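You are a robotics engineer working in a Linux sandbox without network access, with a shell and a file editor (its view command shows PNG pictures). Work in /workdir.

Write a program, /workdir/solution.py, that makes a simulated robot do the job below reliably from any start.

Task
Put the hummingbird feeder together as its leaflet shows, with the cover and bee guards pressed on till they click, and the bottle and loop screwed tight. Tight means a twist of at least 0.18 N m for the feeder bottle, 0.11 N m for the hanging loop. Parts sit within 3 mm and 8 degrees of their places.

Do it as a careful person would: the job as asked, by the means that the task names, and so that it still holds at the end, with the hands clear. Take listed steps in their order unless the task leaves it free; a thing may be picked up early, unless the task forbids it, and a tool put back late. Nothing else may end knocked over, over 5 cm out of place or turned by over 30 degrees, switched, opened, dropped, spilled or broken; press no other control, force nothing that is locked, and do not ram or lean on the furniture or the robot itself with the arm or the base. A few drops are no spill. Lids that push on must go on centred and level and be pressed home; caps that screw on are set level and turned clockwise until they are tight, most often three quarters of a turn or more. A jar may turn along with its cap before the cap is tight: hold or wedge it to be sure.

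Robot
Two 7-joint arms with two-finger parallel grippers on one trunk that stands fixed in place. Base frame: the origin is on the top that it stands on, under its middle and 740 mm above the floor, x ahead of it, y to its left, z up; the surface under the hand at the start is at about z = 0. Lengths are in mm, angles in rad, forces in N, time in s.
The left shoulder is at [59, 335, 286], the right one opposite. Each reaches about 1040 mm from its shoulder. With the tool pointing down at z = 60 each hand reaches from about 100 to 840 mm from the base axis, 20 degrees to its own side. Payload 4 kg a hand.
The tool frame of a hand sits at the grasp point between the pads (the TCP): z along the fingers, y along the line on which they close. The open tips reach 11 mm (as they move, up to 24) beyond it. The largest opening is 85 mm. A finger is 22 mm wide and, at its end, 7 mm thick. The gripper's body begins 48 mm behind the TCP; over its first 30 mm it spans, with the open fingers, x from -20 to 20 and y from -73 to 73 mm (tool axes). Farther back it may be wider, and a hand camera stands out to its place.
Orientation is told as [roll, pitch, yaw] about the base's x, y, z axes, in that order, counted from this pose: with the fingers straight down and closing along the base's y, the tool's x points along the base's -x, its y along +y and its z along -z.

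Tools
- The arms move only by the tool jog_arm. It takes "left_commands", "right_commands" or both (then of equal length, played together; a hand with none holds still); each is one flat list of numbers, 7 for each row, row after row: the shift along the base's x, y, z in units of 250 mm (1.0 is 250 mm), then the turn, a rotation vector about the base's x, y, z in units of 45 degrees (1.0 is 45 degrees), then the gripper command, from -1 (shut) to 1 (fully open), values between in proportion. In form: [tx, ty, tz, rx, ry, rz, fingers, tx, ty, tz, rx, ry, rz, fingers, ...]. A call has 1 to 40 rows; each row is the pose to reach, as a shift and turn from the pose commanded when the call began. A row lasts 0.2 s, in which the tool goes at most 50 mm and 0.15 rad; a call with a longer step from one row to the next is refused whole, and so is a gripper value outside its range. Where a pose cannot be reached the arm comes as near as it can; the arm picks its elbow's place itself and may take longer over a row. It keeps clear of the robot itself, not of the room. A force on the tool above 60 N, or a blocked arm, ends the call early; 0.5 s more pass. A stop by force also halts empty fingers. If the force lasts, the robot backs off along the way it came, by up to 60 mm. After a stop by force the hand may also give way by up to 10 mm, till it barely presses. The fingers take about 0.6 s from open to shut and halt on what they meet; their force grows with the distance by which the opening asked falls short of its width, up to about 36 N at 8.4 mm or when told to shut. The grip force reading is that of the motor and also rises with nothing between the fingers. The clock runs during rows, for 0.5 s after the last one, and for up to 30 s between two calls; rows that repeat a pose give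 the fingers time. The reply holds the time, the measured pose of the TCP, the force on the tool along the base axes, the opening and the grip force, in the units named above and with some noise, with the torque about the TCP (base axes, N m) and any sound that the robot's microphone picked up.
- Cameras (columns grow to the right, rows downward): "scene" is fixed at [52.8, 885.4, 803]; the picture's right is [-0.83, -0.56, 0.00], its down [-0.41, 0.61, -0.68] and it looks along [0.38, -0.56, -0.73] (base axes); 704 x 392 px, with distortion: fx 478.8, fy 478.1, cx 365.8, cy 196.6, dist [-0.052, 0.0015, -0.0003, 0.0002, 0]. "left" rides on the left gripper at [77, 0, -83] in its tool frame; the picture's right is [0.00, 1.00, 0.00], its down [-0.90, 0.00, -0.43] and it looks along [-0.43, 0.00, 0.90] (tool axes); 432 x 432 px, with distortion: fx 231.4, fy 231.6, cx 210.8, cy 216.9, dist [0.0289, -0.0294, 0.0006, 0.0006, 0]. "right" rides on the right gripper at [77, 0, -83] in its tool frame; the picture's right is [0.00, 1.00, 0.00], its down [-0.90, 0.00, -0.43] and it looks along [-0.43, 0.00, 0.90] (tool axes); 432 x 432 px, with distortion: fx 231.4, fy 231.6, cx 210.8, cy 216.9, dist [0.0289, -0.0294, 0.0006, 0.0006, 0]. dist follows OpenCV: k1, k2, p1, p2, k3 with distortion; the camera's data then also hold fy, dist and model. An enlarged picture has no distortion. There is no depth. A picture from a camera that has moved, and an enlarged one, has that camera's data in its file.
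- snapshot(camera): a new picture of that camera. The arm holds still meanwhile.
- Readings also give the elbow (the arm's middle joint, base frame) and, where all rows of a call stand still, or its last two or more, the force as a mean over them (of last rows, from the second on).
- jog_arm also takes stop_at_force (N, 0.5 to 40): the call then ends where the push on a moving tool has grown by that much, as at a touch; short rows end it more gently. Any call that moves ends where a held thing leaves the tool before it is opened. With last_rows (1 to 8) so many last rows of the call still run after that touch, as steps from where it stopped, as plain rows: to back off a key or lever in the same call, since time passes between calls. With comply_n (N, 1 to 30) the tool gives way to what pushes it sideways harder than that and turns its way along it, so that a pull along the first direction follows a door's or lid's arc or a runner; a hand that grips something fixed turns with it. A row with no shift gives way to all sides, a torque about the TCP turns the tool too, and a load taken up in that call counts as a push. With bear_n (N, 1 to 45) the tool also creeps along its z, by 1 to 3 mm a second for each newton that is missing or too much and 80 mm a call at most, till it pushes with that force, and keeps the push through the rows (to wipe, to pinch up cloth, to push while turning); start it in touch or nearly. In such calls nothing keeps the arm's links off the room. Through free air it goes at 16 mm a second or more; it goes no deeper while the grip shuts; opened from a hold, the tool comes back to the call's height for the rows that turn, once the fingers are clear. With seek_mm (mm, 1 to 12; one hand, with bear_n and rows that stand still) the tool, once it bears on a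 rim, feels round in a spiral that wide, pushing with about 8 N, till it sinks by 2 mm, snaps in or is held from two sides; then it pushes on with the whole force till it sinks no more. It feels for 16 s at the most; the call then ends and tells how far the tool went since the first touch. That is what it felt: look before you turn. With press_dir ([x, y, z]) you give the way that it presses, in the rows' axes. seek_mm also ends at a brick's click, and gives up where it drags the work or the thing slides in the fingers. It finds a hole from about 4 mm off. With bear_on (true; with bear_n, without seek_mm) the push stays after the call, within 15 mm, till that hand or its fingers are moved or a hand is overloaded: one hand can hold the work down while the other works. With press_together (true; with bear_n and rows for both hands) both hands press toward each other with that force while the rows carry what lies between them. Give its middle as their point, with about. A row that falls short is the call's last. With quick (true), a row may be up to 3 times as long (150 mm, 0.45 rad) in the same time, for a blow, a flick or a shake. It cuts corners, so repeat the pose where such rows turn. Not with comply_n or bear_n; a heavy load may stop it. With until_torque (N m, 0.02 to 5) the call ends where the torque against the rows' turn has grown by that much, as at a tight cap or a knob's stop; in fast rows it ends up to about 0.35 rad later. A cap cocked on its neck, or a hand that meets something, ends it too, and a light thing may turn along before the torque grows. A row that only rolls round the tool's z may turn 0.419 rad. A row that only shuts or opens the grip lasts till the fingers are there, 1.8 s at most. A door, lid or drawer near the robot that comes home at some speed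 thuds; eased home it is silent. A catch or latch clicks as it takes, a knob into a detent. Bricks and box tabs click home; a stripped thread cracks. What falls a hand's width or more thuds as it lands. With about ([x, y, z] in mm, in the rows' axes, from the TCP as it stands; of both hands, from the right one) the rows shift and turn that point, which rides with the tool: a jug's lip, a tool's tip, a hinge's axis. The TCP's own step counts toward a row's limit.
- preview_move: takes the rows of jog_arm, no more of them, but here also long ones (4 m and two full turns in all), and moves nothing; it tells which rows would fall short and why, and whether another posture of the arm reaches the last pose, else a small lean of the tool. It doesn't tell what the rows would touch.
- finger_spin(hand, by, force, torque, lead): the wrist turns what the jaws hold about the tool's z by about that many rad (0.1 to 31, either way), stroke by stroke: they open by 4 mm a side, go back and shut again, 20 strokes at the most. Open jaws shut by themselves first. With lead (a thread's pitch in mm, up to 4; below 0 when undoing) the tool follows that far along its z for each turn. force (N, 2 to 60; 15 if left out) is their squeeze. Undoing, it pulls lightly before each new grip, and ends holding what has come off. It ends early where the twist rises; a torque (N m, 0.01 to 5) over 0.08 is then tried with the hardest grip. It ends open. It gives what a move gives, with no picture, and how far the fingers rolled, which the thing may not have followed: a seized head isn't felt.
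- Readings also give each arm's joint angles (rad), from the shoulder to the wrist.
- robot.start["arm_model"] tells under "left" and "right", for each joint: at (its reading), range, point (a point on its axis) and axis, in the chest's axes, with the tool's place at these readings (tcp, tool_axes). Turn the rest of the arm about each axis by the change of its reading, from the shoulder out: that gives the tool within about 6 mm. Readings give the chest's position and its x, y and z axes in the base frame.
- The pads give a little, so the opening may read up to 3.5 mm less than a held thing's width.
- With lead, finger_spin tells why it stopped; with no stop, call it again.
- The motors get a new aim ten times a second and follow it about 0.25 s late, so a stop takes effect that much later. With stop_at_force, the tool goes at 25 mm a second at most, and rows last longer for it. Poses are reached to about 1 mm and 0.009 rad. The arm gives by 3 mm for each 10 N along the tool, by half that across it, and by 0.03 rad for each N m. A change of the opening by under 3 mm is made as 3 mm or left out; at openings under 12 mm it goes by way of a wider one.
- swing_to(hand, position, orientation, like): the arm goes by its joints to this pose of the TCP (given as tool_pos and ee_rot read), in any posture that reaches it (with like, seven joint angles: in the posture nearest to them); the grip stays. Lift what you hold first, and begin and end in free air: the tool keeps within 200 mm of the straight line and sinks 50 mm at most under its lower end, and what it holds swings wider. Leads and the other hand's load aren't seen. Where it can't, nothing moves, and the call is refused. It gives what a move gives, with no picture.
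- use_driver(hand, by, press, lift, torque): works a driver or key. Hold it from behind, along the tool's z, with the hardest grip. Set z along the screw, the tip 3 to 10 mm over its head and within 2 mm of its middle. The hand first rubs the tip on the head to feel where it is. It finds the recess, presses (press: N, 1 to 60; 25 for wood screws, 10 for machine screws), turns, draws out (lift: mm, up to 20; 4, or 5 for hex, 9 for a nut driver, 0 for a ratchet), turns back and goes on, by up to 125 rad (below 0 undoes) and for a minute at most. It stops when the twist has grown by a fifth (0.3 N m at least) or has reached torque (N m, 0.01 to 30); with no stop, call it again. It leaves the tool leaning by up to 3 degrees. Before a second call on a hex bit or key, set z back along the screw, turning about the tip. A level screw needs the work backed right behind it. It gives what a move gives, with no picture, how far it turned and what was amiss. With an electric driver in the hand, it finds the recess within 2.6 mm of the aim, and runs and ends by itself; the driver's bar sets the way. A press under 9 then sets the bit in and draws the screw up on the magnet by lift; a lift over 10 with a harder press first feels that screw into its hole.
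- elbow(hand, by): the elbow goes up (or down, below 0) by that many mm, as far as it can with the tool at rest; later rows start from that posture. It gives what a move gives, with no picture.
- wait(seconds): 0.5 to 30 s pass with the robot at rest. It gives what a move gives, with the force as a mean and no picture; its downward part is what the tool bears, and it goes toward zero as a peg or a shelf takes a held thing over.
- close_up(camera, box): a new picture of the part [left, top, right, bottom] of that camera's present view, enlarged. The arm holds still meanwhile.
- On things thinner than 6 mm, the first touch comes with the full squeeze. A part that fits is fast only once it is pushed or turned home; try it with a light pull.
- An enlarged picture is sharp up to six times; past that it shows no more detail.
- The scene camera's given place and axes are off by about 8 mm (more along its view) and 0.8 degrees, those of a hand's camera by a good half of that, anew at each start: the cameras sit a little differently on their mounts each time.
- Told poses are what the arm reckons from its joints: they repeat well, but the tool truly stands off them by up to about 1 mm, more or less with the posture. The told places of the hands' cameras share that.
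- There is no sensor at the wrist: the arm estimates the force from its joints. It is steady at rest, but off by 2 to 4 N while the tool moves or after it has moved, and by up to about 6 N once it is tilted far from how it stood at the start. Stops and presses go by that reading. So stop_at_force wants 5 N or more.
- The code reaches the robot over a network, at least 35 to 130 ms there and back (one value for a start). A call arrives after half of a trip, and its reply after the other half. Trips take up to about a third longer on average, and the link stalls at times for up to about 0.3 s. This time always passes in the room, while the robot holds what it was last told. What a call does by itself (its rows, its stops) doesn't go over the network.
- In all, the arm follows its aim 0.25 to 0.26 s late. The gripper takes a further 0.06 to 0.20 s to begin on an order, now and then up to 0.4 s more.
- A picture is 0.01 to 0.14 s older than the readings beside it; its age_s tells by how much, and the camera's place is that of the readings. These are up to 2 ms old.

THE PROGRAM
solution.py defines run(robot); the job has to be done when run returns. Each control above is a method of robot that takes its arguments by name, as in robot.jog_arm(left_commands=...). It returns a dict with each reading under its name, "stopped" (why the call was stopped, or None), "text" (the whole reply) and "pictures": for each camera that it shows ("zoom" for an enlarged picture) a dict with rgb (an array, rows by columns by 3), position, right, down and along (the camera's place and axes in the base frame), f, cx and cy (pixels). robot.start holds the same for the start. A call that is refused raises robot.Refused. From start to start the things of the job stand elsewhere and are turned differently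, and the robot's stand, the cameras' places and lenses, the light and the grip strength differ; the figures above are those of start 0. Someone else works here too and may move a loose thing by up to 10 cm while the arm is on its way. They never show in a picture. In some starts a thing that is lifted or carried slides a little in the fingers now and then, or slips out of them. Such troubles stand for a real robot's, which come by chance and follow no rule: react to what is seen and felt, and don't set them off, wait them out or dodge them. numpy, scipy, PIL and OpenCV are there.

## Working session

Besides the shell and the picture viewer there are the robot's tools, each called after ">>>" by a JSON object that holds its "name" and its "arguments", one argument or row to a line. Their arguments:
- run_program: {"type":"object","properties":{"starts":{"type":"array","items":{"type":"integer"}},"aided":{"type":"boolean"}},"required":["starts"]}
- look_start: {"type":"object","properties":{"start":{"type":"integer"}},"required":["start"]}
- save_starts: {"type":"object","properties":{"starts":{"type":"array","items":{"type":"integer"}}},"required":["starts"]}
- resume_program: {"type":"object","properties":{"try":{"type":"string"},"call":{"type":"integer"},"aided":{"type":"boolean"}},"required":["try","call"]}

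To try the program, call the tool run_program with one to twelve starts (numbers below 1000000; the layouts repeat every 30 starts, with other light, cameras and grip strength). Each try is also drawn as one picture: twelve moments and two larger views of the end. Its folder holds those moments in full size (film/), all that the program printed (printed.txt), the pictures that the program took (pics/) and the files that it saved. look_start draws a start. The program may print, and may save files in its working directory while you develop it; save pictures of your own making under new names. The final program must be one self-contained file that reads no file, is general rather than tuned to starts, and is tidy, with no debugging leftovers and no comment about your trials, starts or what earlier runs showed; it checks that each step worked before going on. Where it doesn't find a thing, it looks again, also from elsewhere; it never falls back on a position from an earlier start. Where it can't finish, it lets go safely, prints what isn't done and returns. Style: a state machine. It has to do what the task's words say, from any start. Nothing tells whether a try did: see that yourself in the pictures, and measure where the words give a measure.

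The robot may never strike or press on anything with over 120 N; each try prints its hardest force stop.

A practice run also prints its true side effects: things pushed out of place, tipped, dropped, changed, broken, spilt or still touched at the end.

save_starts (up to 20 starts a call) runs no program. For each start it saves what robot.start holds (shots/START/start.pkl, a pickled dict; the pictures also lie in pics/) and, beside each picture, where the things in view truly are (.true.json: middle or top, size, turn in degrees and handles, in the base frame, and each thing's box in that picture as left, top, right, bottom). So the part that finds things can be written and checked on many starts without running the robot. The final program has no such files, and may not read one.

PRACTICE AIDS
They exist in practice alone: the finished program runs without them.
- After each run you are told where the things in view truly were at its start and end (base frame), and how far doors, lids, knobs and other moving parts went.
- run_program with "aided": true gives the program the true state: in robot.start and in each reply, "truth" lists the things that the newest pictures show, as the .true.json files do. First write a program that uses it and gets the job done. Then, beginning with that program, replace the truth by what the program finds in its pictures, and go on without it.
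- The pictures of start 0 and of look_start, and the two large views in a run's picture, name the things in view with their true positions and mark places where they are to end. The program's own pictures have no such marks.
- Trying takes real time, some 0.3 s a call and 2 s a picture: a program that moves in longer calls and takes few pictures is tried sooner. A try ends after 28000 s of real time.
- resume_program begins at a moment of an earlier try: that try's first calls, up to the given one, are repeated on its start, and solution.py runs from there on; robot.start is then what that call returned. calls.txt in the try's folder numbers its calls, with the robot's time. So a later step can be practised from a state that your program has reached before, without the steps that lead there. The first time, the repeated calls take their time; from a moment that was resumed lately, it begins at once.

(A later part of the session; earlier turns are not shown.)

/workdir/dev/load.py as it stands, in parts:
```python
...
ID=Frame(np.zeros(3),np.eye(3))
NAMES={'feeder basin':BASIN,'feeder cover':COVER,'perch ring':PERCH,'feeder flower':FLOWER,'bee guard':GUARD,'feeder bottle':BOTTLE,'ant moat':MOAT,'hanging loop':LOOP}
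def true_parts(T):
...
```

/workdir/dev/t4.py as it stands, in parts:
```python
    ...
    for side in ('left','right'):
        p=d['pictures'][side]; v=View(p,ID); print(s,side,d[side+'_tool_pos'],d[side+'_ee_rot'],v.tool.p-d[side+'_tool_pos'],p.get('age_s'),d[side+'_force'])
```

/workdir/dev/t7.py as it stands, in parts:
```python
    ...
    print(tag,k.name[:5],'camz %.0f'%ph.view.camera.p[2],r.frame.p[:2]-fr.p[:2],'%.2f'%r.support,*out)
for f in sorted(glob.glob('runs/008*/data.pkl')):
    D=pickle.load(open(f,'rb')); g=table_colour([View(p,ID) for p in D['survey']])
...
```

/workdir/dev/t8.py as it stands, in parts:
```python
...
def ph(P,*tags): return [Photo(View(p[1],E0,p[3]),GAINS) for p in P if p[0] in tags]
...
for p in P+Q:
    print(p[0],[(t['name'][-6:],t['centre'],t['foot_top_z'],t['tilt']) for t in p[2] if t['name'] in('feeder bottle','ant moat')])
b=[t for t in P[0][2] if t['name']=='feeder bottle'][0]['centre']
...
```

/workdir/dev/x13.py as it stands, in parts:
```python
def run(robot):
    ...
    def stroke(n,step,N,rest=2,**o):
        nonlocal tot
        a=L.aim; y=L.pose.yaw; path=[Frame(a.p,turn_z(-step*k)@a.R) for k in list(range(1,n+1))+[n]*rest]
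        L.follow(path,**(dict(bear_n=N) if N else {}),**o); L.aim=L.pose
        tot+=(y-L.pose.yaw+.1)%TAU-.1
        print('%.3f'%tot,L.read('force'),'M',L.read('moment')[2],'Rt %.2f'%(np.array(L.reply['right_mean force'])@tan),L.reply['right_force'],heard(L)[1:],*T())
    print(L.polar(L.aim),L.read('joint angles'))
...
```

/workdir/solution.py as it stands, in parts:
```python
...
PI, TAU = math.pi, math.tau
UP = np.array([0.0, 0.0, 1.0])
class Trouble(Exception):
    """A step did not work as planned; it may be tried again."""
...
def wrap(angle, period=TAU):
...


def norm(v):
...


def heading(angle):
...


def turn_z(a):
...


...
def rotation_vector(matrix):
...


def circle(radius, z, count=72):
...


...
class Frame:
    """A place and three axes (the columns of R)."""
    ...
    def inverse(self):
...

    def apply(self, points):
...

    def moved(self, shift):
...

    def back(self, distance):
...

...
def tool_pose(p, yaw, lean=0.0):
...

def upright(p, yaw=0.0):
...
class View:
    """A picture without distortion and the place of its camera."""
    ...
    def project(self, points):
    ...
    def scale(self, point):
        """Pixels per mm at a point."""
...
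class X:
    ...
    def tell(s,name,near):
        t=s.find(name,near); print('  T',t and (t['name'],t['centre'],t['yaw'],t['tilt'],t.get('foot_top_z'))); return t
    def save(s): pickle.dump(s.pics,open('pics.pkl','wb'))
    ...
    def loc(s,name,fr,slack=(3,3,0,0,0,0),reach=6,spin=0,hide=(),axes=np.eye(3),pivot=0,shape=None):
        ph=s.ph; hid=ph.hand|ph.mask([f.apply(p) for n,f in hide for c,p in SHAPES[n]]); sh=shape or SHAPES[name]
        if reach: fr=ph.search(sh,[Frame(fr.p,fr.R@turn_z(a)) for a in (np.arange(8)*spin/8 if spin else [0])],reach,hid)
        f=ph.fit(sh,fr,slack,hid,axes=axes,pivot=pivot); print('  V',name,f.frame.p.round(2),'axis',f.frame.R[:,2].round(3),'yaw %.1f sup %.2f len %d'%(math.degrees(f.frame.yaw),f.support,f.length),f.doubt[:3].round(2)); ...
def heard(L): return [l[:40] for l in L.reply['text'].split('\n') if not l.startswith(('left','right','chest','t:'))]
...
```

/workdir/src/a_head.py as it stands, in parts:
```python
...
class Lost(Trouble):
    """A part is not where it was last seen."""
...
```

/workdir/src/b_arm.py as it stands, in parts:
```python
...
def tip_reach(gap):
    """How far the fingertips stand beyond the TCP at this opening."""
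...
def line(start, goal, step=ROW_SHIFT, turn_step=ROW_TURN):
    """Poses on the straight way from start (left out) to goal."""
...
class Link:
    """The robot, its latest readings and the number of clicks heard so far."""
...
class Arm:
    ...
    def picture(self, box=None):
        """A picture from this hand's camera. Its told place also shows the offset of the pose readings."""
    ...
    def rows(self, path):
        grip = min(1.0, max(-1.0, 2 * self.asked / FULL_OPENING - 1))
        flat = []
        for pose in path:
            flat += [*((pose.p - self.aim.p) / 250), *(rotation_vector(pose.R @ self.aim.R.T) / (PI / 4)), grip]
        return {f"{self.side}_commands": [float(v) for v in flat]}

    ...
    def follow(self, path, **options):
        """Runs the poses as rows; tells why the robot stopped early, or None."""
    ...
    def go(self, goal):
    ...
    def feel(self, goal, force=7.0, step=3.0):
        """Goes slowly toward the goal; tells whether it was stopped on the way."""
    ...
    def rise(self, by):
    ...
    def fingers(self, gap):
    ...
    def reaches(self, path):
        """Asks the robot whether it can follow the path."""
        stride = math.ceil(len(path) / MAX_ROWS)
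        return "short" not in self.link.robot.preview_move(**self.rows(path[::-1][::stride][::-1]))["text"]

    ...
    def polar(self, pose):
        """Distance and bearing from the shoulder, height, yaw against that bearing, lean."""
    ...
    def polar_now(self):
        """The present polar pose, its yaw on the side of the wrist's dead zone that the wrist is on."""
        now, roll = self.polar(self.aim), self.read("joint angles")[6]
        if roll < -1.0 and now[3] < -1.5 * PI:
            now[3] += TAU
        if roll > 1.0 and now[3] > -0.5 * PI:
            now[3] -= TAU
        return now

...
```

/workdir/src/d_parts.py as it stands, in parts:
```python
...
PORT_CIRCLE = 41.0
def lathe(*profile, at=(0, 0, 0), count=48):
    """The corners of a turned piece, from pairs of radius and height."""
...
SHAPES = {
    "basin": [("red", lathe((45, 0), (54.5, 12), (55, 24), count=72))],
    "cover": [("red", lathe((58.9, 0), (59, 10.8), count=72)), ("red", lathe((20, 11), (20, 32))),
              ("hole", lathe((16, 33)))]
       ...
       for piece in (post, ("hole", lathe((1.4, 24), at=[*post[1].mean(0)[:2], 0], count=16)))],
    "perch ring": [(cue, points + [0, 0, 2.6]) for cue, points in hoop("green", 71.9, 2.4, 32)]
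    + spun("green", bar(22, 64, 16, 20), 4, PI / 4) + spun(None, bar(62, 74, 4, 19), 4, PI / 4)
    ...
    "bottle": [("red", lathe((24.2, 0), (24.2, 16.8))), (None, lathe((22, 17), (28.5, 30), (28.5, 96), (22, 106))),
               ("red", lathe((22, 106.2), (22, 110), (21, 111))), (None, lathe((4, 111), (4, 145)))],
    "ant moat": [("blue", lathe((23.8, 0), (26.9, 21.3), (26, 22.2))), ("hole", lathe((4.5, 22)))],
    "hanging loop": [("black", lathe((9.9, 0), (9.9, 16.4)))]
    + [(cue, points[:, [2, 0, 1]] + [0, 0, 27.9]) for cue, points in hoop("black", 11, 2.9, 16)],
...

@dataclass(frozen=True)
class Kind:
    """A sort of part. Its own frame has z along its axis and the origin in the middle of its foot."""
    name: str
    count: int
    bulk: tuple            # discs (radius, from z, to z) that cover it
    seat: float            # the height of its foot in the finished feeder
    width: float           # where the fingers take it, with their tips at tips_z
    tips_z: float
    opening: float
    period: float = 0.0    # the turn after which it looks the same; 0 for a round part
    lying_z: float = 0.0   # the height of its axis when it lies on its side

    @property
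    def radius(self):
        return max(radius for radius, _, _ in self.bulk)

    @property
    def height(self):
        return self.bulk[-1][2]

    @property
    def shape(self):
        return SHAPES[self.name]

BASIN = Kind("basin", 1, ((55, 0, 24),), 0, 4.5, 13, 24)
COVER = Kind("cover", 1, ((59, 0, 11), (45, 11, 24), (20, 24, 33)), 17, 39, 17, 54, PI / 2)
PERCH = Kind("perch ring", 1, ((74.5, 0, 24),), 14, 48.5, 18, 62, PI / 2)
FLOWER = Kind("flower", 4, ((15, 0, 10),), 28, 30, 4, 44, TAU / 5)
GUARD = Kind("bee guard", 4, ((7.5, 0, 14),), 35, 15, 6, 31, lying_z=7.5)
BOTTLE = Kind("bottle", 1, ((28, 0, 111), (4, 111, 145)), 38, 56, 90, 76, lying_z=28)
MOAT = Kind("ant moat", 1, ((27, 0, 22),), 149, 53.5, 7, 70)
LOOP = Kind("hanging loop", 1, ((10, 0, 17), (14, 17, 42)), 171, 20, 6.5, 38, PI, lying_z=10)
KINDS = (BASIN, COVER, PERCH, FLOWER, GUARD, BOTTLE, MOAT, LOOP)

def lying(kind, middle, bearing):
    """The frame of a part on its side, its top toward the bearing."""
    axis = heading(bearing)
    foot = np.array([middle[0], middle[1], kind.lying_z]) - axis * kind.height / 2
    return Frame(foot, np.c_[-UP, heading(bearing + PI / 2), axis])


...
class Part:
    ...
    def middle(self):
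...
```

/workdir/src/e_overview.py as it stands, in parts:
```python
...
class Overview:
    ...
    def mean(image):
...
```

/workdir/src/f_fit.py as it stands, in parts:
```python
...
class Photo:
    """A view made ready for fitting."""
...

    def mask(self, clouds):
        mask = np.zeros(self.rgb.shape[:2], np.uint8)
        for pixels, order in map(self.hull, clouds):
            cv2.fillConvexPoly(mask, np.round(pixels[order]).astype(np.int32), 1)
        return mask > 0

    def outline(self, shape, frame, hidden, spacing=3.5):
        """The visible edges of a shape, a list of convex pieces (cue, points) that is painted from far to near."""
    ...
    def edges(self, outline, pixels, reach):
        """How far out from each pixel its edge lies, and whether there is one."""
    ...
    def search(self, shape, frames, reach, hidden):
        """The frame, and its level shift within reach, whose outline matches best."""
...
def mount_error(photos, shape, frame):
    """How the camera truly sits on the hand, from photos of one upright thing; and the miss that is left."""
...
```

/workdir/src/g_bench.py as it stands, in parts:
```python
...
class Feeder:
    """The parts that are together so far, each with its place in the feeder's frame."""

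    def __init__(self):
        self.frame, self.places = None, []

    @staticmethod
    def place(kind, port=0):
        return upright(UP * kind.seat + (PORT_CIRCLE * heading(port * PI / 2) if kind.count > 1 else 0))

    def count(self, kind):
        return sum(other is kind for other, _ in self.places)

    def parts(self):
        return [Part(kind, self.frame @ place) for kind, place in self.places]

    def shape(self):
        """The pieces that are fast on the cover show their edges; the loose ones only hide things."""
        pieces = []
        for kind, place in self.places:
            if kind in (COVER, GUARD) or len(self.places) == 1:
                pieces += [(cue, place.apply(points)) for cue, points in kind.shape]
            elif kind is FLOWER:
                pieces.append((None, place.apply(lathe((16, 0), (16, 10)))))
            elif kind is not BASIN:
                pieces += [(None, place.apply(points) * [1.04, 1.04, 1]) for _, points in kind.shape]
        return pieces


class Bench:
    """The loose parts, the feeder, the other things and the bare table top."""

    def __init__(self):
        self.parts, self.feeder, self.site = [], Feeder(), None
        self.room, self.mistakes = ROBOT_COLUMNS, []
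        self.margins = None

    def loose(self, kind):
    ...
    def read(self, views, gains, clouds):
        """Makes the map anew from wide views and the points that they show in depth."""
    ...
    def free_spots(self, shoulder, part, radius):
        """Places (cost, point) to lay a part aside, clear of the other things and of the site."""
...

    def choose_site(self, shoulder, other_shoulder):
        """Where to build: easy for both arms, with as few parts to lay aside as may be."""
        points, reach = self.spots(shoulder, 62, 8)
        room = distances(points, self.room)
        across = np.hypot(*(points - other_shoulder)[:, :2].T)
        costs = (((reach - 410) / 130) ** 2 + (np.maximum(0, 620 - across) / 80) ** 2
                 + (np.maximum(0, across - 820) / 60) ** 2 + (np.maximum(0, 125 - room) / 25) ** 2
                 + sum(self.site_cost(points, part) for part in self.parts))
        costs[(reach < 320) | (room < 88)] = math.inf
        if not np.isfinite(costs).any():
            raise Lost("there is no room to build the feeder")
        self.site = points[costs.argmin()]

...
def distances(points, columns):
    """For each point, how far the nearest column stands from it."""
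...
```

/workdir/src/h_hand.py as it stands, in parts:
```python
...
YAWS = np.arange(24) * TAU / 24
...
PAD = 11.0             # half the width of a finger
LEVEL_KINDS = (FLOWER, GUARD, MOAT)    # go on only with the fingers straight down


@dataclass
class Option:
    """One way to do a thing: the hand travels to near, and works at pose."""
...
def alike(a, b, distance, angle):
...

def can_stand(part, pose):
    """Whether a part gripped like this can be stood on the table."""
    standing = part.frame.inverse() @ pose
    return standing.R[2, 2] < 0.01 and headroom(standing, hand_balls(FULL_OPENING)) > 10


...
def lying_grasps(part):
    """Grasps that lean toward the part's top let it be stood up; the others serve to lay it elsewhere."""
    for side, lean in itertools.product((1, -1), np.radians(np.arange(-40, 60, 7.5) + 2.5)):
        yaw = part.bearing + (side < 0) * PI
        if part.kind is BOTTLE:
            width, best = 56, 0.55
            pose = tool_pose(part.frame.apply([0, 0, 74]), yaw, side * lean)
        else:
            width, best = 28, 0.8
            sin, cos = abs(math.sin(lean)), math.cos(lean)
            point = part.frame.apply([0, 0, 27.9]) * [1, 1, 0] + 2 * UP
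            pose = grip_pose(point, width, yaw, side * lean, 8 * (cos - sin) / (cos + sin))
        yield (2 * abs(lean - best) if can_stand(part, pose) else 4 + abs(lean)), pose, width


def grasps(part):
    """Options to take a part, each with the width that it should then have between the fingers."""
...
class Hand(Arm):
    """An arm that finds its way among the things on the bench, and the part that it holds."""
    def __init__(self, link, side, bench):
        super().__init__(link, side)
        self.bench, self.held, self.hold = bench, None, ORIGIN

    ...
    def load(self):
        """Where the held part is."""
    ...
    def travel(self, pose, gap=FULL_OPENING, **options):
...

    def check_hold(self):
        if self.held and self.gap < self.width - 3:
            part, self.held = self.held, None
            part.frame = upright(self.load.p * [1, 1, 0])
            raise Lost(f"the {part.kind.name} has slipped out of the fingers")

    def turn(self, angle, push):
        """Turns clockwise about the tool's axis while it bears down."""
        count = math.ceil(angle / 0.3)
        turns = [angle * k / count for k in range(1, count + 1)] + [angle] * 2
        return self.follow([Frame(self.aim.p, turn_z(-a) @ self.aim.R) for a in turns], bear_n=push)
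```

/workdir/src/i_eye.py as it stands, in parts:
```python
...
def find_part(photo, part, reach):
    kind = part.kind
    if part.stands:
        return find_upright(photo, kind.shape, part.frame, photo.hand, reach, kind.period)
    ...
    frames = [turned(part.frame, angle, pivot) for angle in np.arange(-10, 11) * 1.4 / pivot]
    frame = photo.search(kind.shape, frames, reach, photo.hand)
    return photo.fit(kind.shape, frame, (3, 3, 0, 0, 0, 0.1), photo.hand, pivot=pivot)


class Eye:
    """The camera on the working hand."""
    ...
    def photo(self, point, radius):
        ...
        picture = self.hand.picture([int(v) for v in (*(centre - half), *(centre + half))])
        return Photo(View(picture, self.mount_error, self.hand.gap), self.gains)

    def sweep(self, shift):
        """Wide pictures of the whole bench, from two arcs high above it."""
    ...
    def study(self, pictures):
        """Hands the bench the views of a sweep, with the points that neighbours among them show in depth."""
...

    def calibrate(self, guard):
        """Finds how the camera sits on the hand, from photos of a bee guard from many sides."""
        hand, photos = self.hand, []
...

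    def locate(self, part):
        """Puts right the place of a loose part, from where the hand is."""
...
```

View /workdir/dev/a.png

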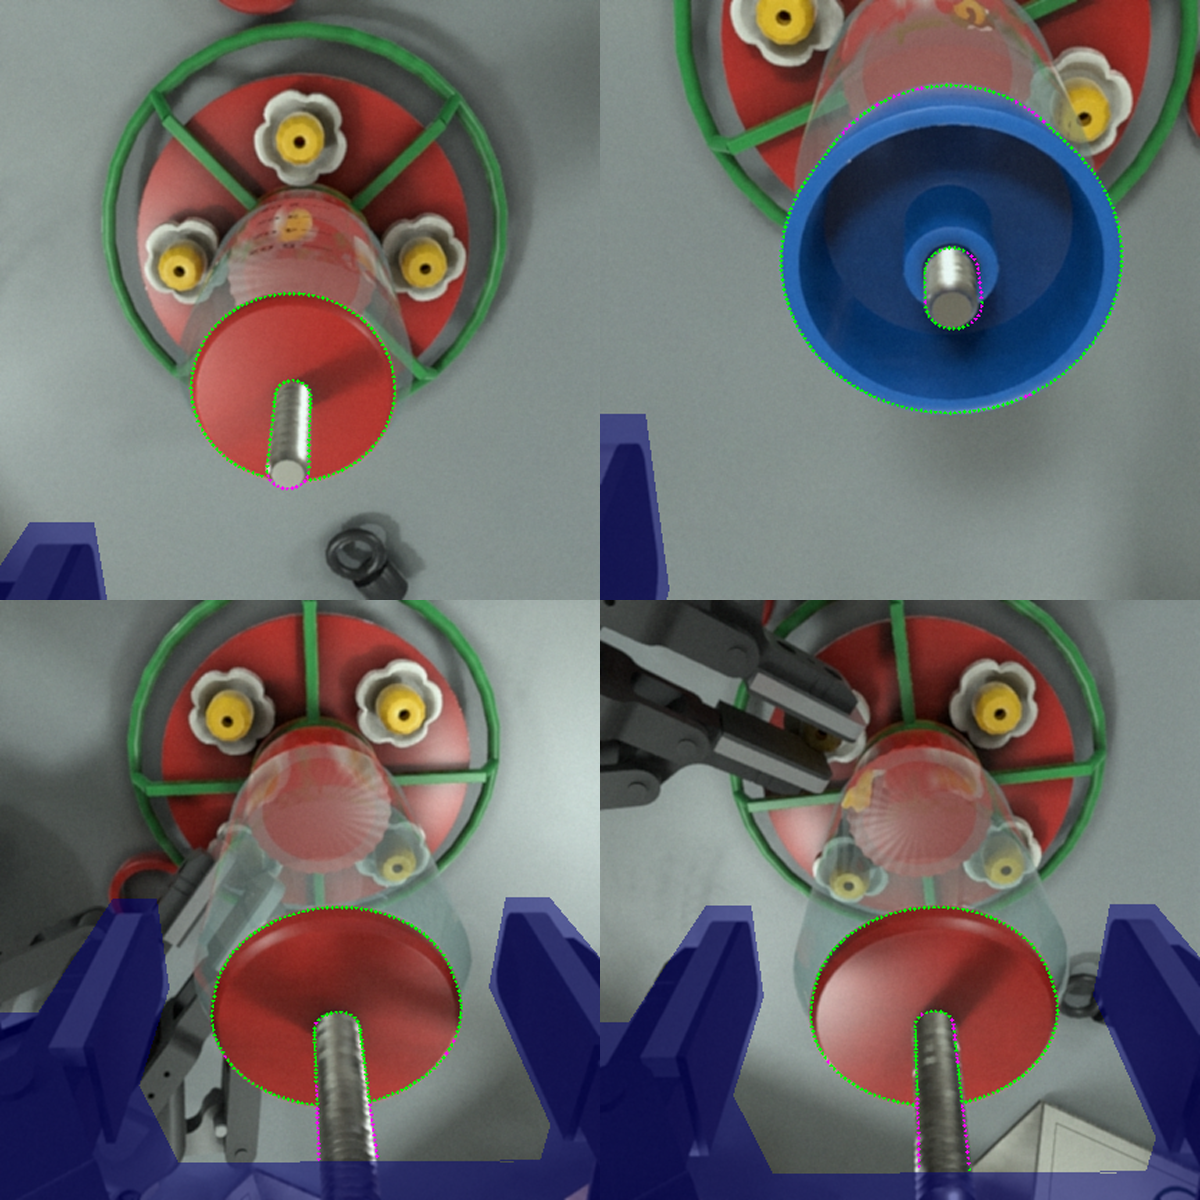

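```bash
cd /workdir; python3 - <<'E'
def sub(f,a,b):
    s=open(f).read(); assert s.count(a)==1,(f,a,s.count(a)); open(f,'w').write(s.replace(a,b))
d='src/d_parts.py'
sub(d,'lathe((45, 0), (54.5, 12), (55, 24), count=72)','lathe((45, 0), (54.4, 12), (54.9, 23.2), (54.3, 24), count=72)')
sub(d,'lathe((58.9, 0), (59, 10.8), count=72)','lathe((58.5, 0), (58.9, 10.8), count=72)')
sub(d,'''("red", lathe((22, 106.2), (22, 110), (21, 111))), (None, lathe((4, 111), (4, 145)))],''',
 '''("rich", lathe((22.8, 106.5), (22.8, 110), (21.5, 111))), ("pale", lathe((4, 111.5), (4, 133.5))),
               ("pale", lathe((4, 133.5), (4, 144.2), (3.1, 145)))],''')
sub(d,'''def lying(kind, middle, bearing):''','''@dataclass(frozen=True)
class Fitting:
    """How a kind of part goes on. The heights are those of its foot over the table."""
    rim: float       # it rests this high if it misses
    caught: float    # below this it has gone in
    goal: float      # the hand takes it this far
    hop: float       # the step of the search for its place
    aside: float     # how far the hand stands aside to see past it
    pitch: float = 0.0
    torque: float = 0.0    # the twist to tighten it with, in N m, well above the least that is asked


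FITTINGS = {
    COVER: Fitting(24, 21, 17, 1.5, 85),
    PERCH: Fitting(36, 30, 20, 1.5, 0),
    FLOWER: Fitting(41, 36, 32.5, 0.9, 28),
    GUARD: Fitting(41, 38.5, 35, 0.9, 28),
    BOTTLE: Fitting(50, 48.2, 44, 1.2, 60, pitch=4, torque=0.33),
    MOAT: Fitting(183, 152, 148, 0.9, 45),
    LOOP: Fitting(183, 179.5, 175, 0.8, 30, pitch=2, torque=0.24),
}


def lying(kind, middle, bearing):''')
sub('src/b_arm.py','now, roll = self.polar(self.aim), self.read("joint angles")[6]','now, roll = self.polar(self.aim), self.read("joint angles")[6] * np.sign(self.shoulder[1])')
g='src/g_bench.py'
s=open(g).read()
a=s.index('    @staticmethod\n    def place'); b=s.index('class Bench:')
s=s[:a]+'''    def count(self, kind):
        return sum(other is kind for other, _ in self.places)

    def open_places(self, kind):
        """Where a part of this kind is still to go."""
        points = circle(PORT_CIRCLE, kind.seat, 4) if kind.count > 1 else [UP * kind.seat]
        return [upright(point) for point in points
                if not any(other is kind and norm(place.p - point) < 1 for other, place in self.places)]

    def parts(self):
        return [Part(kind, self.frame @ place) for kind, place in self.places]

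    def shape(self, *shown):
        """Its pieces. Only those of the kinds named show their edges; the others just hide what is behind them."""
        pieces = []
        for kind, place in self.places:
            if kind in shown:
                pieces += [(cue, place.apply(points)) for cue, points in kind.shape]
            elif kind is FLOWER:
                pieces.append((None, place.apply(lathe((16, 0), (16, 10)))))
            elif kind is not BASIN:
                pieces += [(None, place.apply(points)) for cue, points in kind.shape if cue != "hole"]
        return pieces


'''+s[b:]
open(g,'w').write(s)

h='src/h_hand.py'
sub(h,'''def can_stand(part, pose):
    """Whether a part gripped like this can be stood on the table."""
    standing = part.frame.inverse() @ pose
    return''','''def can_stand(hold):
    """Whether a part that sits like this in the tool's frame can be stood on the table."""
    standing = hold.inverse()
    return''')
sub(h,'if can_stand(part, pose) else','if can_stand(pose.inverse() @ part.frame) else')
sub(h,'self.bench, self.held, self.hold = bench, None, ORIGIN','self.bench, self.held, self.hold, self.width = bench, None, ORIGIN, 0.0')
s=open(h).read()
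a=s.index('    def check_hold(self):')
s=s[:a]+'''    def check_hold(self):
        if self.held and self.gap < max(self.width - 3, self.width / 2):
            part, self.held = self.held, None
            part.frame = upright(self.load.p * [1, 1, 0])
            raise Lost(f"the {part.kind.name} has slipped out of the fingers")

    def close_at(self, pose, width, name):
        """Feels its way to the pose and shuts the fingers on something of that width."""
        opening = self.asked
        self.go(pose.back(42))
        if self.feel(pose, 8) and norm(self.pose.p - pose.p) > 2.5:
            self.go(pose.back(50))
            raise Trouble(f"the fingers met something on their way to the {name}")
        self.width = self.fingers(0)
        if not max(width - 4, 1.5) < self.width < width + 3.5:
            self.fingers(opening)
            self.go(pose.back(50))
            raise Trouble(f"the fingers did not get a good hold of the {name}")

    def grip(self, part, pose, width):
        """Takes the part; the closing fingers draw it to their middle."""
        self.close_at(pose, width, part.kind.name)
        self.held, self.hold = part, self.pose.inverse() @ part.frame
        self.hold.p[1] = (pose.inverse() @ part.frame).p[1]

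    def ease(self):
        """Takes the push off what the tool bears on."""
        self.rise(GIVE * max(0.0, self.read("force")[2]))

    def let_go(self, gap, rise):
        self.ease()
        self.held = None
        self.fingers(gap)
        self.rise(rise)

    def bear(self, push):
        self.follow([self.aim] * 5, bear_n=push)

    def roll(self, angle, **options):
        """Turns about the upright through the TCP, clockwise below 0, and then stands still."""
        count = math.ceil(abs(angle) / 0.3)
        turns = [angle * k / count for k in range(1, count + 1)] + [angle] * 2
        why = self.follow([Frame(self.aim.p, turn_z(a) @ self.aim.R) for a in turns], **options)
        self.check_hold()
        if why:
            raise Trouble(f"the {self.side} hand could not turn: {why}")

    @property
    def stroke(self):
        """How far the wrist may still turn clockwise."""
        return self.polar_now()[3] - LAST_TWIST

    def regrip(self, angle):
        """Opens, turns back by the angle and takes the held part again."""
        part, height = self.held, self.pose.p[2]
        part.frame, self.held = self.load, None
        self.ease()
        self.fingers(part.kind.opening)
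        self.go(tool_pose([*part.frame.p[:2], height], self.aim.yaw))
        self.roll(angle)
        self.width = self.fingers(0)
        if abs(self.width - part.kind.width) > 4:
            raise Trouble(f"the fingers did not get a good hold of the {part.kind.name}")
        self.held, self.hold = part, self.pose.inverse() @ part.frame
        self.hold.p[1] = 0
'''
s=s.replace('''LEVEL_KINDS = (FLOWER, GUARD, MOAT)    # go on only with the fingers straight down
''','''LEVEL_KINDS = (FLOWER, GUARD, MOAT)    # go on only with the fingers straight down
GIVE = 0.3             # how far the arm gives along the tool for each newton
FIRST_TWIST, LAST_TWIST = -0.6, -5.6   # the tool's yaw against its bearing at the ends of a screwing stroke
''')
open(h,'w').write(s)

i='src/i_eye.py'
sub(i,'''    frame = photo.search(kind.shape, frames, reach, photo.hand)
    return photo.fit(kind.shape, frame,''','''    shape = [(None if cue == "pale" else cue, points) for cue, points in kind.shape]
    frame = photo.search(shape, frames, reach, photo.hand)
    return photo.fit(shape, frame,''')
sub(i,'''        return Photo(View(picture, self.mount_error, self.hand.gap), self.gains)
''','''        photo = Photo(View(picture, self.mount_error, self.hand.gap), self.gains)
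        if self.hand.held:
            photo.hand |= photo.mask([self.hand.load.apply(points) for _, points in self.hand.held.kind.shape], 1.5)
        return photo
''')
s=open(i).read()
s+='''
    def locate_feeder(self, turn_known=True):
        """Puts right the place and turn of the feeder, by the parts that are fast on its base."""
        feeder = self.hand.bench.feeder
        photo = self.photo(feeder.frame.apply([0, 0, 30]), 82)
        shape, period = (feeder.shape(COVER, GUARD), PI / 2) if feeder.count(COVER) else (feeder.shape(BASIN), 0)
        for reach in (6, 22):
            fit = find_upright(photo, shape, feeder.frame, photo.hand, reach, period, turn_known and reach == 6)
            if fit.support > 0.55 and fit.length > 50:
                feeder.frame = fit.frame
                return photo
        raise Lost("the feeder is not where it was")

    def locate_rod(self):
        """Puts right the place of the feeder by its top, where the moat and the loop go."""
        feeder = self.hand.bench.feeder
        photo = self.photo(feeder.frame.apply([0, 0, 165]), 45)
        frame, reach = feeder.frame, 14
        for kind in (MOAT, BOTTLE) if feeder.count(MOAT) else (BOTTLE,):
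            fit = find_upright(photo, feeder.shape(kind), frame, photo.hand, reach)
            if fit.support < 0.45:
                raise Lost("the feeder is not where it was")
            frame, reach = fit.frame, 1.5
        feeder.frame = frame
        return photo

    def sees_in_place(self, photo, kind, place):
        """Whether the photo shows a part at its place on the feeder."""
        frame = self.hand.bench.feeder.frame @ place
        fit = find_upright(photo, kind.shape, frame, photo.hand, 5, kind.period, turn_known=True)
        return fit.support > 0.45 and norm(fit.frame.p - frame.p) < 2.5
'''
open(i,'w').write(s)
f='src/f_fit.py'
sub(f,'''    def mask(self, clouds):
        mask = np.zeros(self.rgb.shape[:2], np.uint8)
        for pixels, order in map(self.hull, clouds):
            cv2.fillConvexPoly(mask, np.round(pixels[order]).astype(np.int32), 1)
        return mask > 0
''','''    def mask(self, clouds, margin=0.0):
        """The pixels that convex pieces hide, with a margin in mm round them."""
        mask = np.zeros(self.rgb.shape[:2], np.uint8)
        for pixels, order in map(self.hull, clouds):
            cv2.fillConvexPoly(mask, np.round(pixels[order]).astype(np.int32), 1)
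        return cv2.distanceTransform(1 - mask, cv2.DIST_L2, 3) <= margin * self.view.scale(self.view.tool.p)
''')
E
cat > src/j_job.py <<'E'


# --------------------------------------------------------------------------- the job

PARKING_WAY = [tool_pose([450, -350, 430], -0.8), tool_pose([250, -650, 430], -1.6)]
NECK_GAP, NECK_TOP = 29.0, 50.0    # at this opening the fingertips stand on the rim of the cover's neck
MOST_TROUBLES = 24


class State(Enum):
    START = auto()
    SURVEY = auto()
    CALIBRATE = auto()
    CHOOSE = auto()
    CLEAR_SITE = auto()
    FETCH = auto()
    LAY_BASIN = auto()
    MOUNT = auto()
    PRESS = auto()
    SCREW = auto()
    TIGHTEN = auto()
    CONFIRM = auto()
    RECOVER = auto()
    FINISH = auto()
    DONE = auto()


def hops(step):
    """Level shifts to try: none at first, then rings round that."""
    rings = [circle(k * step, 0, 6 * k) @ turn_z(0.5 * k) for k in (1, 2)]
    return np.vstack([np.zeros(3), *rings])


def brace_pose(guard, bearing):
    """The tool pose that takes a mounted bee guard from outside, over the rim of its flower."""
    pose = tool_pose([0, 0, 0], bearing, math.radians(60))
    return pose.moved(guard + UP * 5.5 - pose.R @ [-10, 0, tip_reach(GUARD.width)])


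class Job:
    """The state machine. Each state is a method that returns the next state."""

    def __init__(self, robot):
        self.link, self.bench = Link(robot), Bench()
        self.feeder = self.bench.feeder
        self.hand, self.helper = Hand(self.link, "left", self.bench), Hand(self.link, "right", self.bench)
        self.eye = Eye(self.hand)
        self.part = None           # the loose part that is being worked on
        self.owed = None           # the state that the part last put on still has to go through
        self.brace = None          # the helper's way back while it holds the feeder
        self.pictures, self.surveys, self.calibrated = [], 0, False
        self.clicks, self.troubles, self.lost = 0, Counter(), False

    def run(self):
        state = State.START
        while state is not State.DONE:
            try:
                state = getattr(self, state.name.lower())()
            except (Trouble, self.link.robot.Refused) as trouble:
                print(f"{state.name.lower()}: {trouble}")
                self.troubles[self.part] += 1
                self.lost |= isinstance(trouble, Lost)
                if state is State.FINISH:
                    break
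                state = State.RECOVER if sum(self.troubles.values()) < MOST_TROUBLES else State.FINISH
        print("not done: " + ", ".join(self.undone()) if self.undone() else "the feeder is put together")

    def undone(self):
        missing = [kind.name for kind in KINDS if self.feeder.count(kind) < kind.count]
        return missing + ([f"{self.owed.name.lower()} the {self.feeder.places[-1][0].name}"] if self.owed else [])

    # ---- states

    def start(self):
        """The helper goes out of the way and out of the pictures."""
        helper = self.helper
        way = [helper.aim, helper.aim.moved(UP * (PARKING_WAY[0].p[2] - helper.aim.p[2])), *PARKING_WAY]
        helper.follow([pose for a, b in zip(way, way[1:]) for pose in line(a, b)])
        helper.picture()
        return State.SURVEY

    def survey(self):
        self.pictures = self.eye.sweep(0.08 * wrap(self.surveys, 3))
        self.surveys += 1
        self.eye.study(self.pictures)
        self.lost = False
        if not self.feeder.places:
            self.bench.site = None
        return State.CHOOSE if self.calibrated else State.CALIBRATE

    def calibrate(self):
        def awkward(guard):
            room = distances([guard.frame.p], self.bench.columns()[self.bench.columns()[:, 3] > 45])[0]
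            return abs(self.hand.polar(guard.frame)[0] - 400) + 2 * max(0, 130 - room)

        for guard in sorted(self.bench.loose(GUARD), key=awkward):
            if self.eye.calibrate(guard):
                self.calibrated = True
                self.eye.study(self.pictures)
                return State.CHOOSE
        raise Lost("the camera could not be checked on a bee guard")

    def choose(self):
        """Picks what to do next, in the leaflet's order."""
        bench = self.bench
        if self.owed:
            return self.owed
        kind = next((kind for kind in KINDS if self.feeder.count(kind) < kind.count), None)
        if kind is None:
            return State.FINISH
        if not bench.loose(kind):
            raise Lost(f"no {kind.name} is in sight")
        if bench.site is None:
            bench.choose_site(self.hand.shoulder, self.helper.shoulder)
        in_the_way = bench.in_the_way() if kind is BASIN else []
        self.part = min(in_the_way or bench.loose(kind),
                        key=lambda part: (self.troubles[part], norm(part.frame.p - bench.site)))
        return State.CLEAR_SITE if in_the_way else State.FETCH

    def clear_site(self):
        self.take(self.part)
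        self.put_aside(stand=self.part.stands)
        return State.CHOOSE

    def fetch(self):
        """Takes the part. One that is not held as it has to go on is stood on the table and taken anew."""
        part, hand = self.part, self.hand
        self.take(part)
        if part.kind is BASIN:
            return State.LAY_BASIN
        if part.stands and (part.kind in (COVER, PERCH) or abs(hand.pose.lean) < 0.05):
            return State.MOUNT
        self.put_aside(stand=can_stand(hand.hold) or part.stands)
        return State.CHOOSE

    def lay_basin(self):
        self.put_down([(0, upright(self.bench.site, yaw)) for yaw in YAWS])
        self.bench.parts.remove(self.part)
        self.feeder.frame = self.part.frame
        self.feeder.places.append((BASIN, ORIGIN))
        self.owed = State.CONFIRM
        return self.owed

    def mount(self):
        """Looks at the feeder past the held part, then feels the part into its place."""
        hand, feeder, kind = self.hand, self.feeder, self.part.kind
        for _ in range(3):
            option = hand.reach(self.mountings(), kind.opening, self.bench.columns(self.part, feeder=False))
            before = feeder.frame
            self.eye.locate_rod() if kind in (MOAT, LOOP) else self.eye.locate_feeder()
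            if alike(before, feeder.frame, 10, 0.15):
                break
        place, turn = option.detail
        self.clicks = self.link.clicks
        self.insert(feeder.frame @ place @ upright([0, 0, 0], turn))
        if kind is COVER:
            feeder.frame = upright(hand.load.p * [1, 1, 0], hand.load.yaw)
        self.bench.parts.remove(self.part)
        feeder.places.append((kind, place))
        self.owed = State.SCREW if FITTINGS[kind].pitch else State.PRESS if kind in (COVER, GUARD) else State.CONFIRM
        if kind not in (GUARD, BOTTLE, LOOP):
            hand.let_go(hand.width + 7, 50)
        return self.owed

    def press(self):
        """Presses the cover or a guard till it clicks: in the grip if it is still held, else with the fingertips."""
        hand, (kind, place) = self.hand, self.feeder.places[-1]
        gap, top = (NECK_GAP, NECK_TOP) if kind is COVER else (0, GUARD.seat + GUARD.height)
        if not hand.held:
            option = self.hover(place, top + tip_reach(gap), gap)
            self.eye.locate_feeder()
            pose = tool_pose([*(self.feeder.frame @ place).p[:2], option.pose.p[2]], option.pose.yaw)
            hand.go(pose.back(14))
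            hand.feel(pose.back(-2))
        for push in (22, 34, 45, 45):
            if self.link.clicks == self.clicks:
                hand.bear(push)
        hand.let_go(kind.opening if hand.held else gap, 50)
        if self.link.clicks == self.clicks:
            raise Trouble(f"the {kind.name} has not clicked")
        print(f"the {kind.name} has clicked")
        self.owed = State.CONFIRM
        return self.owed

    def screw(self):
        """Runs the thread down, the feeder standing free, till the part sinks no more."""
        hand, kind = self.hand, self.feeder.places[-1][0]
        per_rad = FITTINGS[kind].pitch / TAU
        self.hold_top()
        hand.bear(8)
        for _ in range(10):
            height = hand.load.p[2]
            if height < kind.seat + 0.4:
                break
            if hand.stroke < 1:
                self.wind_back()
            angle = min(hand.stroke, (height - kind.seat) / per_rad + 0.3)
            hand.roll(-angle, bear_n=8)
            if height - hand.load.p[2] < 0.3 * angle * per_rad and height < kind.seat + 3:
                break
        if hand.load.p[2] > kind.seat + 3:
            raise Trouble(f"the {kind.name} does not go down its thread")
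        self.owed = State.TIGHTEN
        return self.owed

    def tighten(self):
        """Turns the part in small steps; the helper holds the feeder at a guard and feels the twist."""
        hand, kind = self.hand, self.feeder.places[-1][0]
        self.hold_top()
        clockwise = heading(self.hold_feeder() - PI / 2)
        twists, wanted = [], FITTINGS[kind].torque
        for _ in range(120):
            if hand.stroke < 0.1:
                self.wind_back()
                twists = []
            hand.roll(-0.065 * bool(twists), bear_n=15)
            twists.append(clockwise @ self.helper.read("mean force") * PORT_CIRCLE / 1000)
            twist = twists[-1] - min(twists[-16:])
            if twist > wanted or twists[-1] - min(twists) > wanted + 0.12:
                break
        else:
            raise Trouble(f"the {kind.name} does not get tight")
        print(f"the {kind.name} is tight at {twist:.2f} N m")
        self.owed = State.CONFIRM
        hand.let_go(kind.opening, 70)
        self.free_feeder()
        return self.owed

    def confirm(self):
        """Looks whether the part last put on sits at its place."""
        feeder, (kind, place) = self.feeder, self.feeder.places[-1]
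        self.hover(place, kind.seat + kind.height + 25, max(self.hand.gap, 40))
        photo = self.eye.locate_feeder()
        self.owed = None
        if kind in (PERCH, FLOWER, MOAT) and not self.eye.sees_in_place(photo, kind, place):
            feeder.places.pop()
            raise Lost(f"the {kind.name} is not at its place")
        self.bench.site = feeder.frame.p
        print(f"the {kind.name} is in place")
        return State.CHOOSE

    def recover(self):
        self.make_safe()
        return State.SURVEY if self.lost else State.CHOOSE

    def finish(self):
        self.make_safe()
        self.hand.rise(max(0.0, 320 - self.hand.pose.p[2]))
        return State.DONE

    # ---- what the states are made of

    def make_safe(self):
        """Lets go of the feeder, and lays down a loose part that is still held."""
        hand = self.hand
        if hand.held in self.bench.parts:
            self.put_aside(stand=hand.held.stands)
        elif hand.held or hand.asked == 0:
            hand.let_go(hand.gap + 14, 70)
        self.free_feeder()

    def take(self, part):
        """Looks at the part from near by till the plan stands, then grips it."""
        hand, chosen = self.hand, None
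        gap = part.kind.opening + 6 * (not part.stands)
        columns = self.bench.columns(part, feeder=part in self.bench.parts)
        for _ in range(5):
            options = grasps(part)
            for option in options if chosen else []:
                option.cost += 2 * (not alike(option.pose, chosen.pose, 30, 0.2))
            option = hand.reach(options, gap, columns)
            if chosen and alike(option.pose, chosen.pose, 12, 0.2):
                return hand.grip(part, option.pose, option.detail)
            chosen = option
            self.eye.locate(part)
        raise Trouble(f"no steady plan to take the {part.kind.name}")

    def put_down(self, frames):
        """Sets the held part on the table in the easiest of these frames (cost, frame)."""
        hand, part = self.hand, self.hand.held
        poses = [(cost, frame @ hand.hold.inverse(), frame) for cost, frame in frames]
        gap = part.kind.opening + 6 * (not part.stands)
        option = hand.reach([Option(cost, pose.moved(UP * 50), pose, frame) for cost, pose, frame in poses], gap)
        hand.go(option.pose.moved(UP * 22))
        hand.feel(option.pose.moved(-UP * 4), 6, 2)
        hand.check_hold()
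        part.frame = Frame(np.r_[hand.load.p[:2], option.detail.p[2]], option.detail.R)
        hand.let_go(gap, 45)

    def put_aside(self, stand):
        """Sets the held part on a free spot: upright, or lying with its top toward the shoulder."""
        hand, part, kind = self.hand, self.hand.held, self.hand.held.kind
        frames = []
        for cost, point in self.bench.free_spots(hand.shoulder, part, kind.radius if stand else kind.height / 2):
            reach, bearing = hand.polar(upright(point))[:2]
            if stand:
                frames += [(cost, upright(point, yaw)) for yaw in YAWS[::2]]
            else:
                frames += [(cost + abs(turn) + max(0, 430 - reach) / 30, lying(kind, point, bearing + PI + turn))
                           for turn in np.linspace(-1.5, 1.5, 7)]
        self.put_down(frames)

    def mountings(self):
        """Options to put the held part on, each with its place on the feeder and its turn there."""
        hand, feeder, kind = self.hand, self.feeder, self.part.kind
        fitting, tool, options = FITTINGS[kind], hand.hold.inverse(), []
        above = max(part.columns()[:, 3].max() for part in feeder.parts()) + (45 if kind is COVER else 16) - kind.seat
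        for place in feeder.open_places(kind):
            if kind is PERCH:
                turns = np.arange(4) * PI / 2
            elif kind.count > 1:
                turns = math.atan2(place.p[1], place.p[0]) - tool.yaw + np.array([0, PI])
            else:
                turns = YAWS
            for turn in turns:
                pose = feeder.frame @ place @ upright([0, 0, 0], turn) @ tool
                near = pose.moved(UP * above + fitting.aside * heading(pose.yaw))
                cost = abs(hand.polar(pose)[3] - FIRST_TWIST + 0.2) if fitting.pitch else 0
                options.append(Option(cost, near, pose, (place, turn)))
        return options

    def insert(self, seat):
        """Lowers the held part toward its seat; where it lands on a rim, tries again a little to each side."""
        hand, kind = self.hand, self.part.kind
        fitting = FITTINGS[kind]

        def pose(height, shift):
            return seat.moved(UP * (height - kind.seat) + shift) @ hand.hold.inverse()

        way = [pose(hand.load.p[2], 0)] * 2
        for shift in hops(fitting.hop):
            way = line(hand.aim, way[0]) + line(way[0], pose(fitting.rim + 4, shift))
            hand.follow(way + way[-1:])
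            hand.feel(pose(fitting.goal, shift), 6, 1.5)
            hand.check_hold()
            if hand.load.p[2] < fitting.caught:
                return
            way = [Frame(np.r_[hand.aim.p[:2], hand.pose.p[2] + 3], hand.aim.R)]
        hand.rise(25)
        raise Trouble(f"the {kind.name} does not go into its place")

    def hover(self, place, height, gap):
        """Goes with the fingers straight down over a place on the feeder, from where the TCP can sink to the height."""
        point = np.r_[(self.feeder.frame @ place).p[:2], height]
        poses = [tool_pose(point, yaw) for yaw in [self.hand.aim.yaw, *YAWS]]
        options = [Option(0.5 * abs(wrap(pose.yaw - poses[0].yaw)), pose.back(35), pose) for pose in poses]
        return self.hand.reach(options, gap, self.bench.columns(feeder=False))

    def hold_top(self):
        """Takes the bottle or loop on the feeder again, if the hand has let go of it."""
        if not self.hand.held:
            self.take(self.feeder.parts()[-1])

    def wind_back(self, most=TAU):
        """Takes the part anew with the wrist turned back; the loop's ring allows only half turns."""
        hand = self.hand
        angle, period = min(most, FIRST_TWIST - hand.polar_now()[3]), hand.held.kind.period
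        angle = angle // period * period if period else angle
        if abs(angle) > 0.3:
            hand.regrip(angle)

    def hold_feeder(self):
        """The helper takes a bee guard; tells its bearing from the feeder's axis."""
        hand, helper, feeder = self.hand, self.helper, self.feeder
        self.wind_back(FIRST_TWIST - 0.8 - hand.polar_now()[3] if hand.held.kind is BOTTLE else TAU)
        for attempt in range(4):
            feeder.frame = upright(hand.load.p * [1, 1, 0], feeder.frame.yaw)
            self.eye.locate_feeder(turn_known=False)
            bearings = feeder.frame.yaw + np.arange(4) * PI / 2
            poses = [brace_pose(feeder.frame.p + PORT_CIRCLE * heading(b) + UP * GUARD.seat, b) for b in bearings]
            options = [Option(0, pose.back(110), pose, b) for pose, b in zip(poses, bearings)
                       if math.cos(b - hand.polar(feeder.frame)[1]) > -0.3]
            try:
                option = helper.reach(options, 26, self.bench.columns(feeder=False), [[*feeder.frame.p[:2], 100, 700]])
            except Trouble:
                hand.roll(-0.4, bear_n=8)
                continue
            self.brace = option.near
            helper.close_at(option.pose, GUARD.width, GUARD.name)
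            return option.detail
        raise Trouble("the right hand cannot get at the feeder")

    def free_feeder(self):
        if self.brace:
            self.helper.fingers(26)
            self.helper.go(self.brace)
            self.brace = None
            self.helper.travel(PARKING_WAY[-1])


def run(robot):
    Job(robot).run()
E
cat > dev/tail.py <<'E'


# ======================= development only
import pickle, time, traceback, os
NAMES={'feeder basin':BASIN,'feeder cover':COVER,'perch ring':PERCH,'feeder flower':FLOWER,'bee guard':GUARD,'feeder bottle':BOTTLE,'ant moat':MOAT,'hanging loop':LOOP}
np.set_printoptions(precision=1,suppress=True,linewidth=220)
class DEV: log=[]; truth=[]; n=0; job=None; photos=[]; fits=0; sweeps=[]; t0=time.time(); calls=0
def LOG(*a): DEV.log.append(' '.join(str(x) for x in a))
_print=print
def print(*a): LOG('>>',*a); _print('[%d %.0fs]'%(DEV.calls,DEV.job.link.reply['t']),*a) if 'in place' not in a[0] and 'has clicked' not in a[0] else None
def true_of(kind,p):
    c=[t for t in DEV.truth if NAMES.get(t['name']) is kind]
    t=min(c,key=lambda t:norm(np.subtract(t['centre'],p)),default=None)
    return t and 'T %s d=%s yaw %s tilt %s z %s'%(t['centre'],np.subtract(t['centre'],p),t['yaw'],t['tilt'],t['foot_top_z'])
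class Spy:
    def __init__(s,r): s.r=r; s.start=r.start; s.Refused=r.Refused
    def __getattr__(s,name):
        def call(**k):
            DEV.calls+=1
            try: r=getattr(s.r,name)(**k)
            except s.r.Refused as e: LOG('  #%d REFUSED'%DEV.calls,name,e); raise
            if r.get('truth'): DEV.truth=r['truth']
            if name in('jog_arm','elbow'):
                side='right' if 'right_commands' in k or k.get('hand')=='right' else 'left'
                extra=[l[:150] for l in r['text'].split('\n') if not l.startswith(('left_','right_','chest','t:'))]
                LOG('  #%d t%.0f'%(DEV.calls,r['t']),side[0],name[:3],len(k.get(side+'_commands',[]))//7,{a:b for a,b in k.items() if 'commands' not in a} or '',r[side+'_tool_pos'],'F',r[side+'_force'],'g',r[side+'_finger_gap'],*(['Rm',r.get('right_mean force')] if DEV.job.brace else []),*extra)
            elif name=='preview_move' and 'short' in r['text']: LOG('  #%d preview'%DEV.calls,r['text'][:260].replace('\n',' '))
            return r
        return call
def wrapm(cls,name,before=None,after=None):
    f=getattr(cls,name)
    def g(self,*a,**k):
        if before: before(self,*a,**k)
        r=f(self,*a,**k)
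        if after: after(self,r,*a,**k)
        return r
    setattr(cls,name,g)
for st in State:
    if st is not State.DONE: wrapm(Job,st.name.lower(),lambda j,st=st:LOG('==',st.name,j.part and j.part.kind.name,'real %.0f'%(time.time()-DEV.t0)))
def overlay(ph,shape,fr,hidden,size=432,text=''):
    s=size/ph.rgb.shape[0]; im=cv2.resize(ph.view.rgb[...,::-1],None,fx=s,fy=s,interpolation=cv2.INTER_CUBIC).copy()
    o=ph.outline(shape,fr,hidden)
    if len(o):
        px=ph.view.project(fr.apply(o.points)); sc=ph.view.scale(fr.apply(o.points).mean(0)); off,there=ph.edges(o,px,max(2,round(.7*sc))); ok=there&(np.abs(off)<max(1.3,.6*sc))
        for p,k in zip(px,ok): cv2.circle(im,tuple(np.round(((p+.5)*s-.5)*4).astype(int)),3,(0,255,0) if k else (255,0,255),-1,cv2.LINE_AA,2)
    cv2.putText(im,text,(3,14),0,0.45,(0,255,255),1); return im
def spyfit(f):
    def g(photo,shape,guess,hidden,reach,*a,**k):
        t=time.time(); r=f(photo,shape,guess,hidden,reach,*a,**k); DEV.fits+=1
        txt='#%d.%d sup %.2f len %d'%(DEV.calls,DEV.fits,r.support,r.length)
        LOG('   fit',txt,'reach',reach,r.frame.p,'moved',r.frame.p-guess.p,'yaw %.1f'%math.degrees(r.frame.yaw),'doubt %.2f %.2f %.3f'%tuple(r.doubt[[0,1,5]]),'%.1fs'%(time.time()-t))
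        cv2.imwrite('fit_%04d_%03d.jpg'%(DEV.calls,DEV.fits),overlay(photo,shape,r.frame,hidden,text=txt)); return r
    return g
find_upright=spyfit(find_upright)
def _loc(e,r,part): LOG('   located',part.kind.name,part.middle,'yaw %.0f'%math.degrees(part.frame.yaw if part.stands else part.bearing),true_of(part.kind,part.middle))
wrapm(Eye,'locate',after=_loc)
def _feed(e,r,*a,**k):
    f=e.hand.bench.feeder; h=e.hand
    p=f.parts()[min(1,len(f.places)-1)]; LOG('   feeder',f.frame.p,'yaw %.1f'%math.degrees(f.frame.yaw),true_of(p.kind,p.middle))
    if h.held: LOG('   held',true_of(h.held.kind,Part(h.held.kind,h.load).middle))
    else: p=f.parts()[-1]; LOG('   last',p.kind.name,true_of(p.kind,p.middle))
wrapm(Eye,'locate_feeder',after=_feed); wrapm(Eye,'locate_rod',after=_feed)
def _pic(a,r,box=None):
    h=DEV.job.hand; DEV.photos.append(dict(call=DEV.calls,pic=r,truth=DEV.truth,gap=a.gap,held=h.held and h.held.kind.name,load=(h.load.p,h.load.R),side=a.side))
wrapm(Arm,'picture',after=_pic)
def _read(b,r,*a):
    for p in b.parts: LOG('   map',p.kind.name,p.middle,'' if p.stands else 'lying %.0f'%math.degrees(p.bearing))
wrapm(Bench,'read',after=_read)
wrapm(Bench,'choose_site',after=lambda b,r,*a:LOG('   site',b.site,[p.kind.name for p in b.in_the_way()]))
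wrapm(Hand,'reach',after=lambda h,o,*a,**k:LOG('   reached',h.side,o.pose.p,'twist %.2f lean %.0f cost %.1f'%(h.polar(o.pose)[3],math.degrees(o.pose.lean),o.cost)))
wrapm(Eye,'calibrate',after=lambda e,r,g:LOG('   calibrated',r,e.mount_error.p,rotation_vector(e.mount_error.R)*1000,'offset',e.hand.offset))
def _zlog(h,r,*a,**k):
    if h.held: LOG('     foot',h.load.p)
wrapm(Hand,'feel',after=_zlog); wrapm(Hand,'roll',after=_zlog); wrapm(Hand,'bear',after=_zlog)
def run(robot):
    DEV.job=job=Job(Spy(robot))
    try: job.run()
    except BaseException: LOG(traceback.format_exc()); _print(traceback.format_exc()[-600:])
    finally:
        open('log.txt','w').write('\n'.join(DEV.log)+'\n')
        pickle.dump(dict(photos=DEV.photos,error=(job.eye.mount_error.p,job.eye.mount_error.R),gains=job.eye.gains,start={k:v for k,v in robot.start.items()}),open('data.pkl','wb'))
E
cat > dev/mk.sh <<'E'
#!/bin/bash
cd /workdir; cat src/[a-y]_*.py "$@" > solution.py; python3 -m py_compile solution.py
E
dev/mk.sh dev/tail.py; wc solution.py; df -h . | tail -1; head -30 runs/022_start0/calls.txt | cut -c1-150
```

```text
 1872 10444 89454 solution.py
/dev/vda        252G  2.1G   80G   3% /
1 4.9 s jog_arm
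2 9.1 s jog_arm
3 9.1 s close_up
4 10.1 s jog_arm
5 11.4 s jog_arm
6 13.0 s jog_arm
7 13.9 s jog_arm
8 14.0 s close_up
9 17.4 s jog_arm
10 19.5 s jog_arm
11 20.9 s jog_arm
12 21.8 s jog_arm
13 27.2 s jog_arm
14 27.2 s close_up
15 28.2 s jog_arm
16 29.8 s jog_arm
17 31.3 s jog_arm
18 32.5 s jog_arm
19 32.5 s close_up
20 37.7 s jog_arm
21 37.8 s close_up
22 38.5 s jog_arm
23 40.8 s jog_arm
24 40.8 s snapshot
25 40.9 s close_up
26 42.3 s jog_arm
27 43.2 s jog_arm
28 43.3 s close_up
29 44.4 s jog_arm
30 46.8 s jog_arm
```

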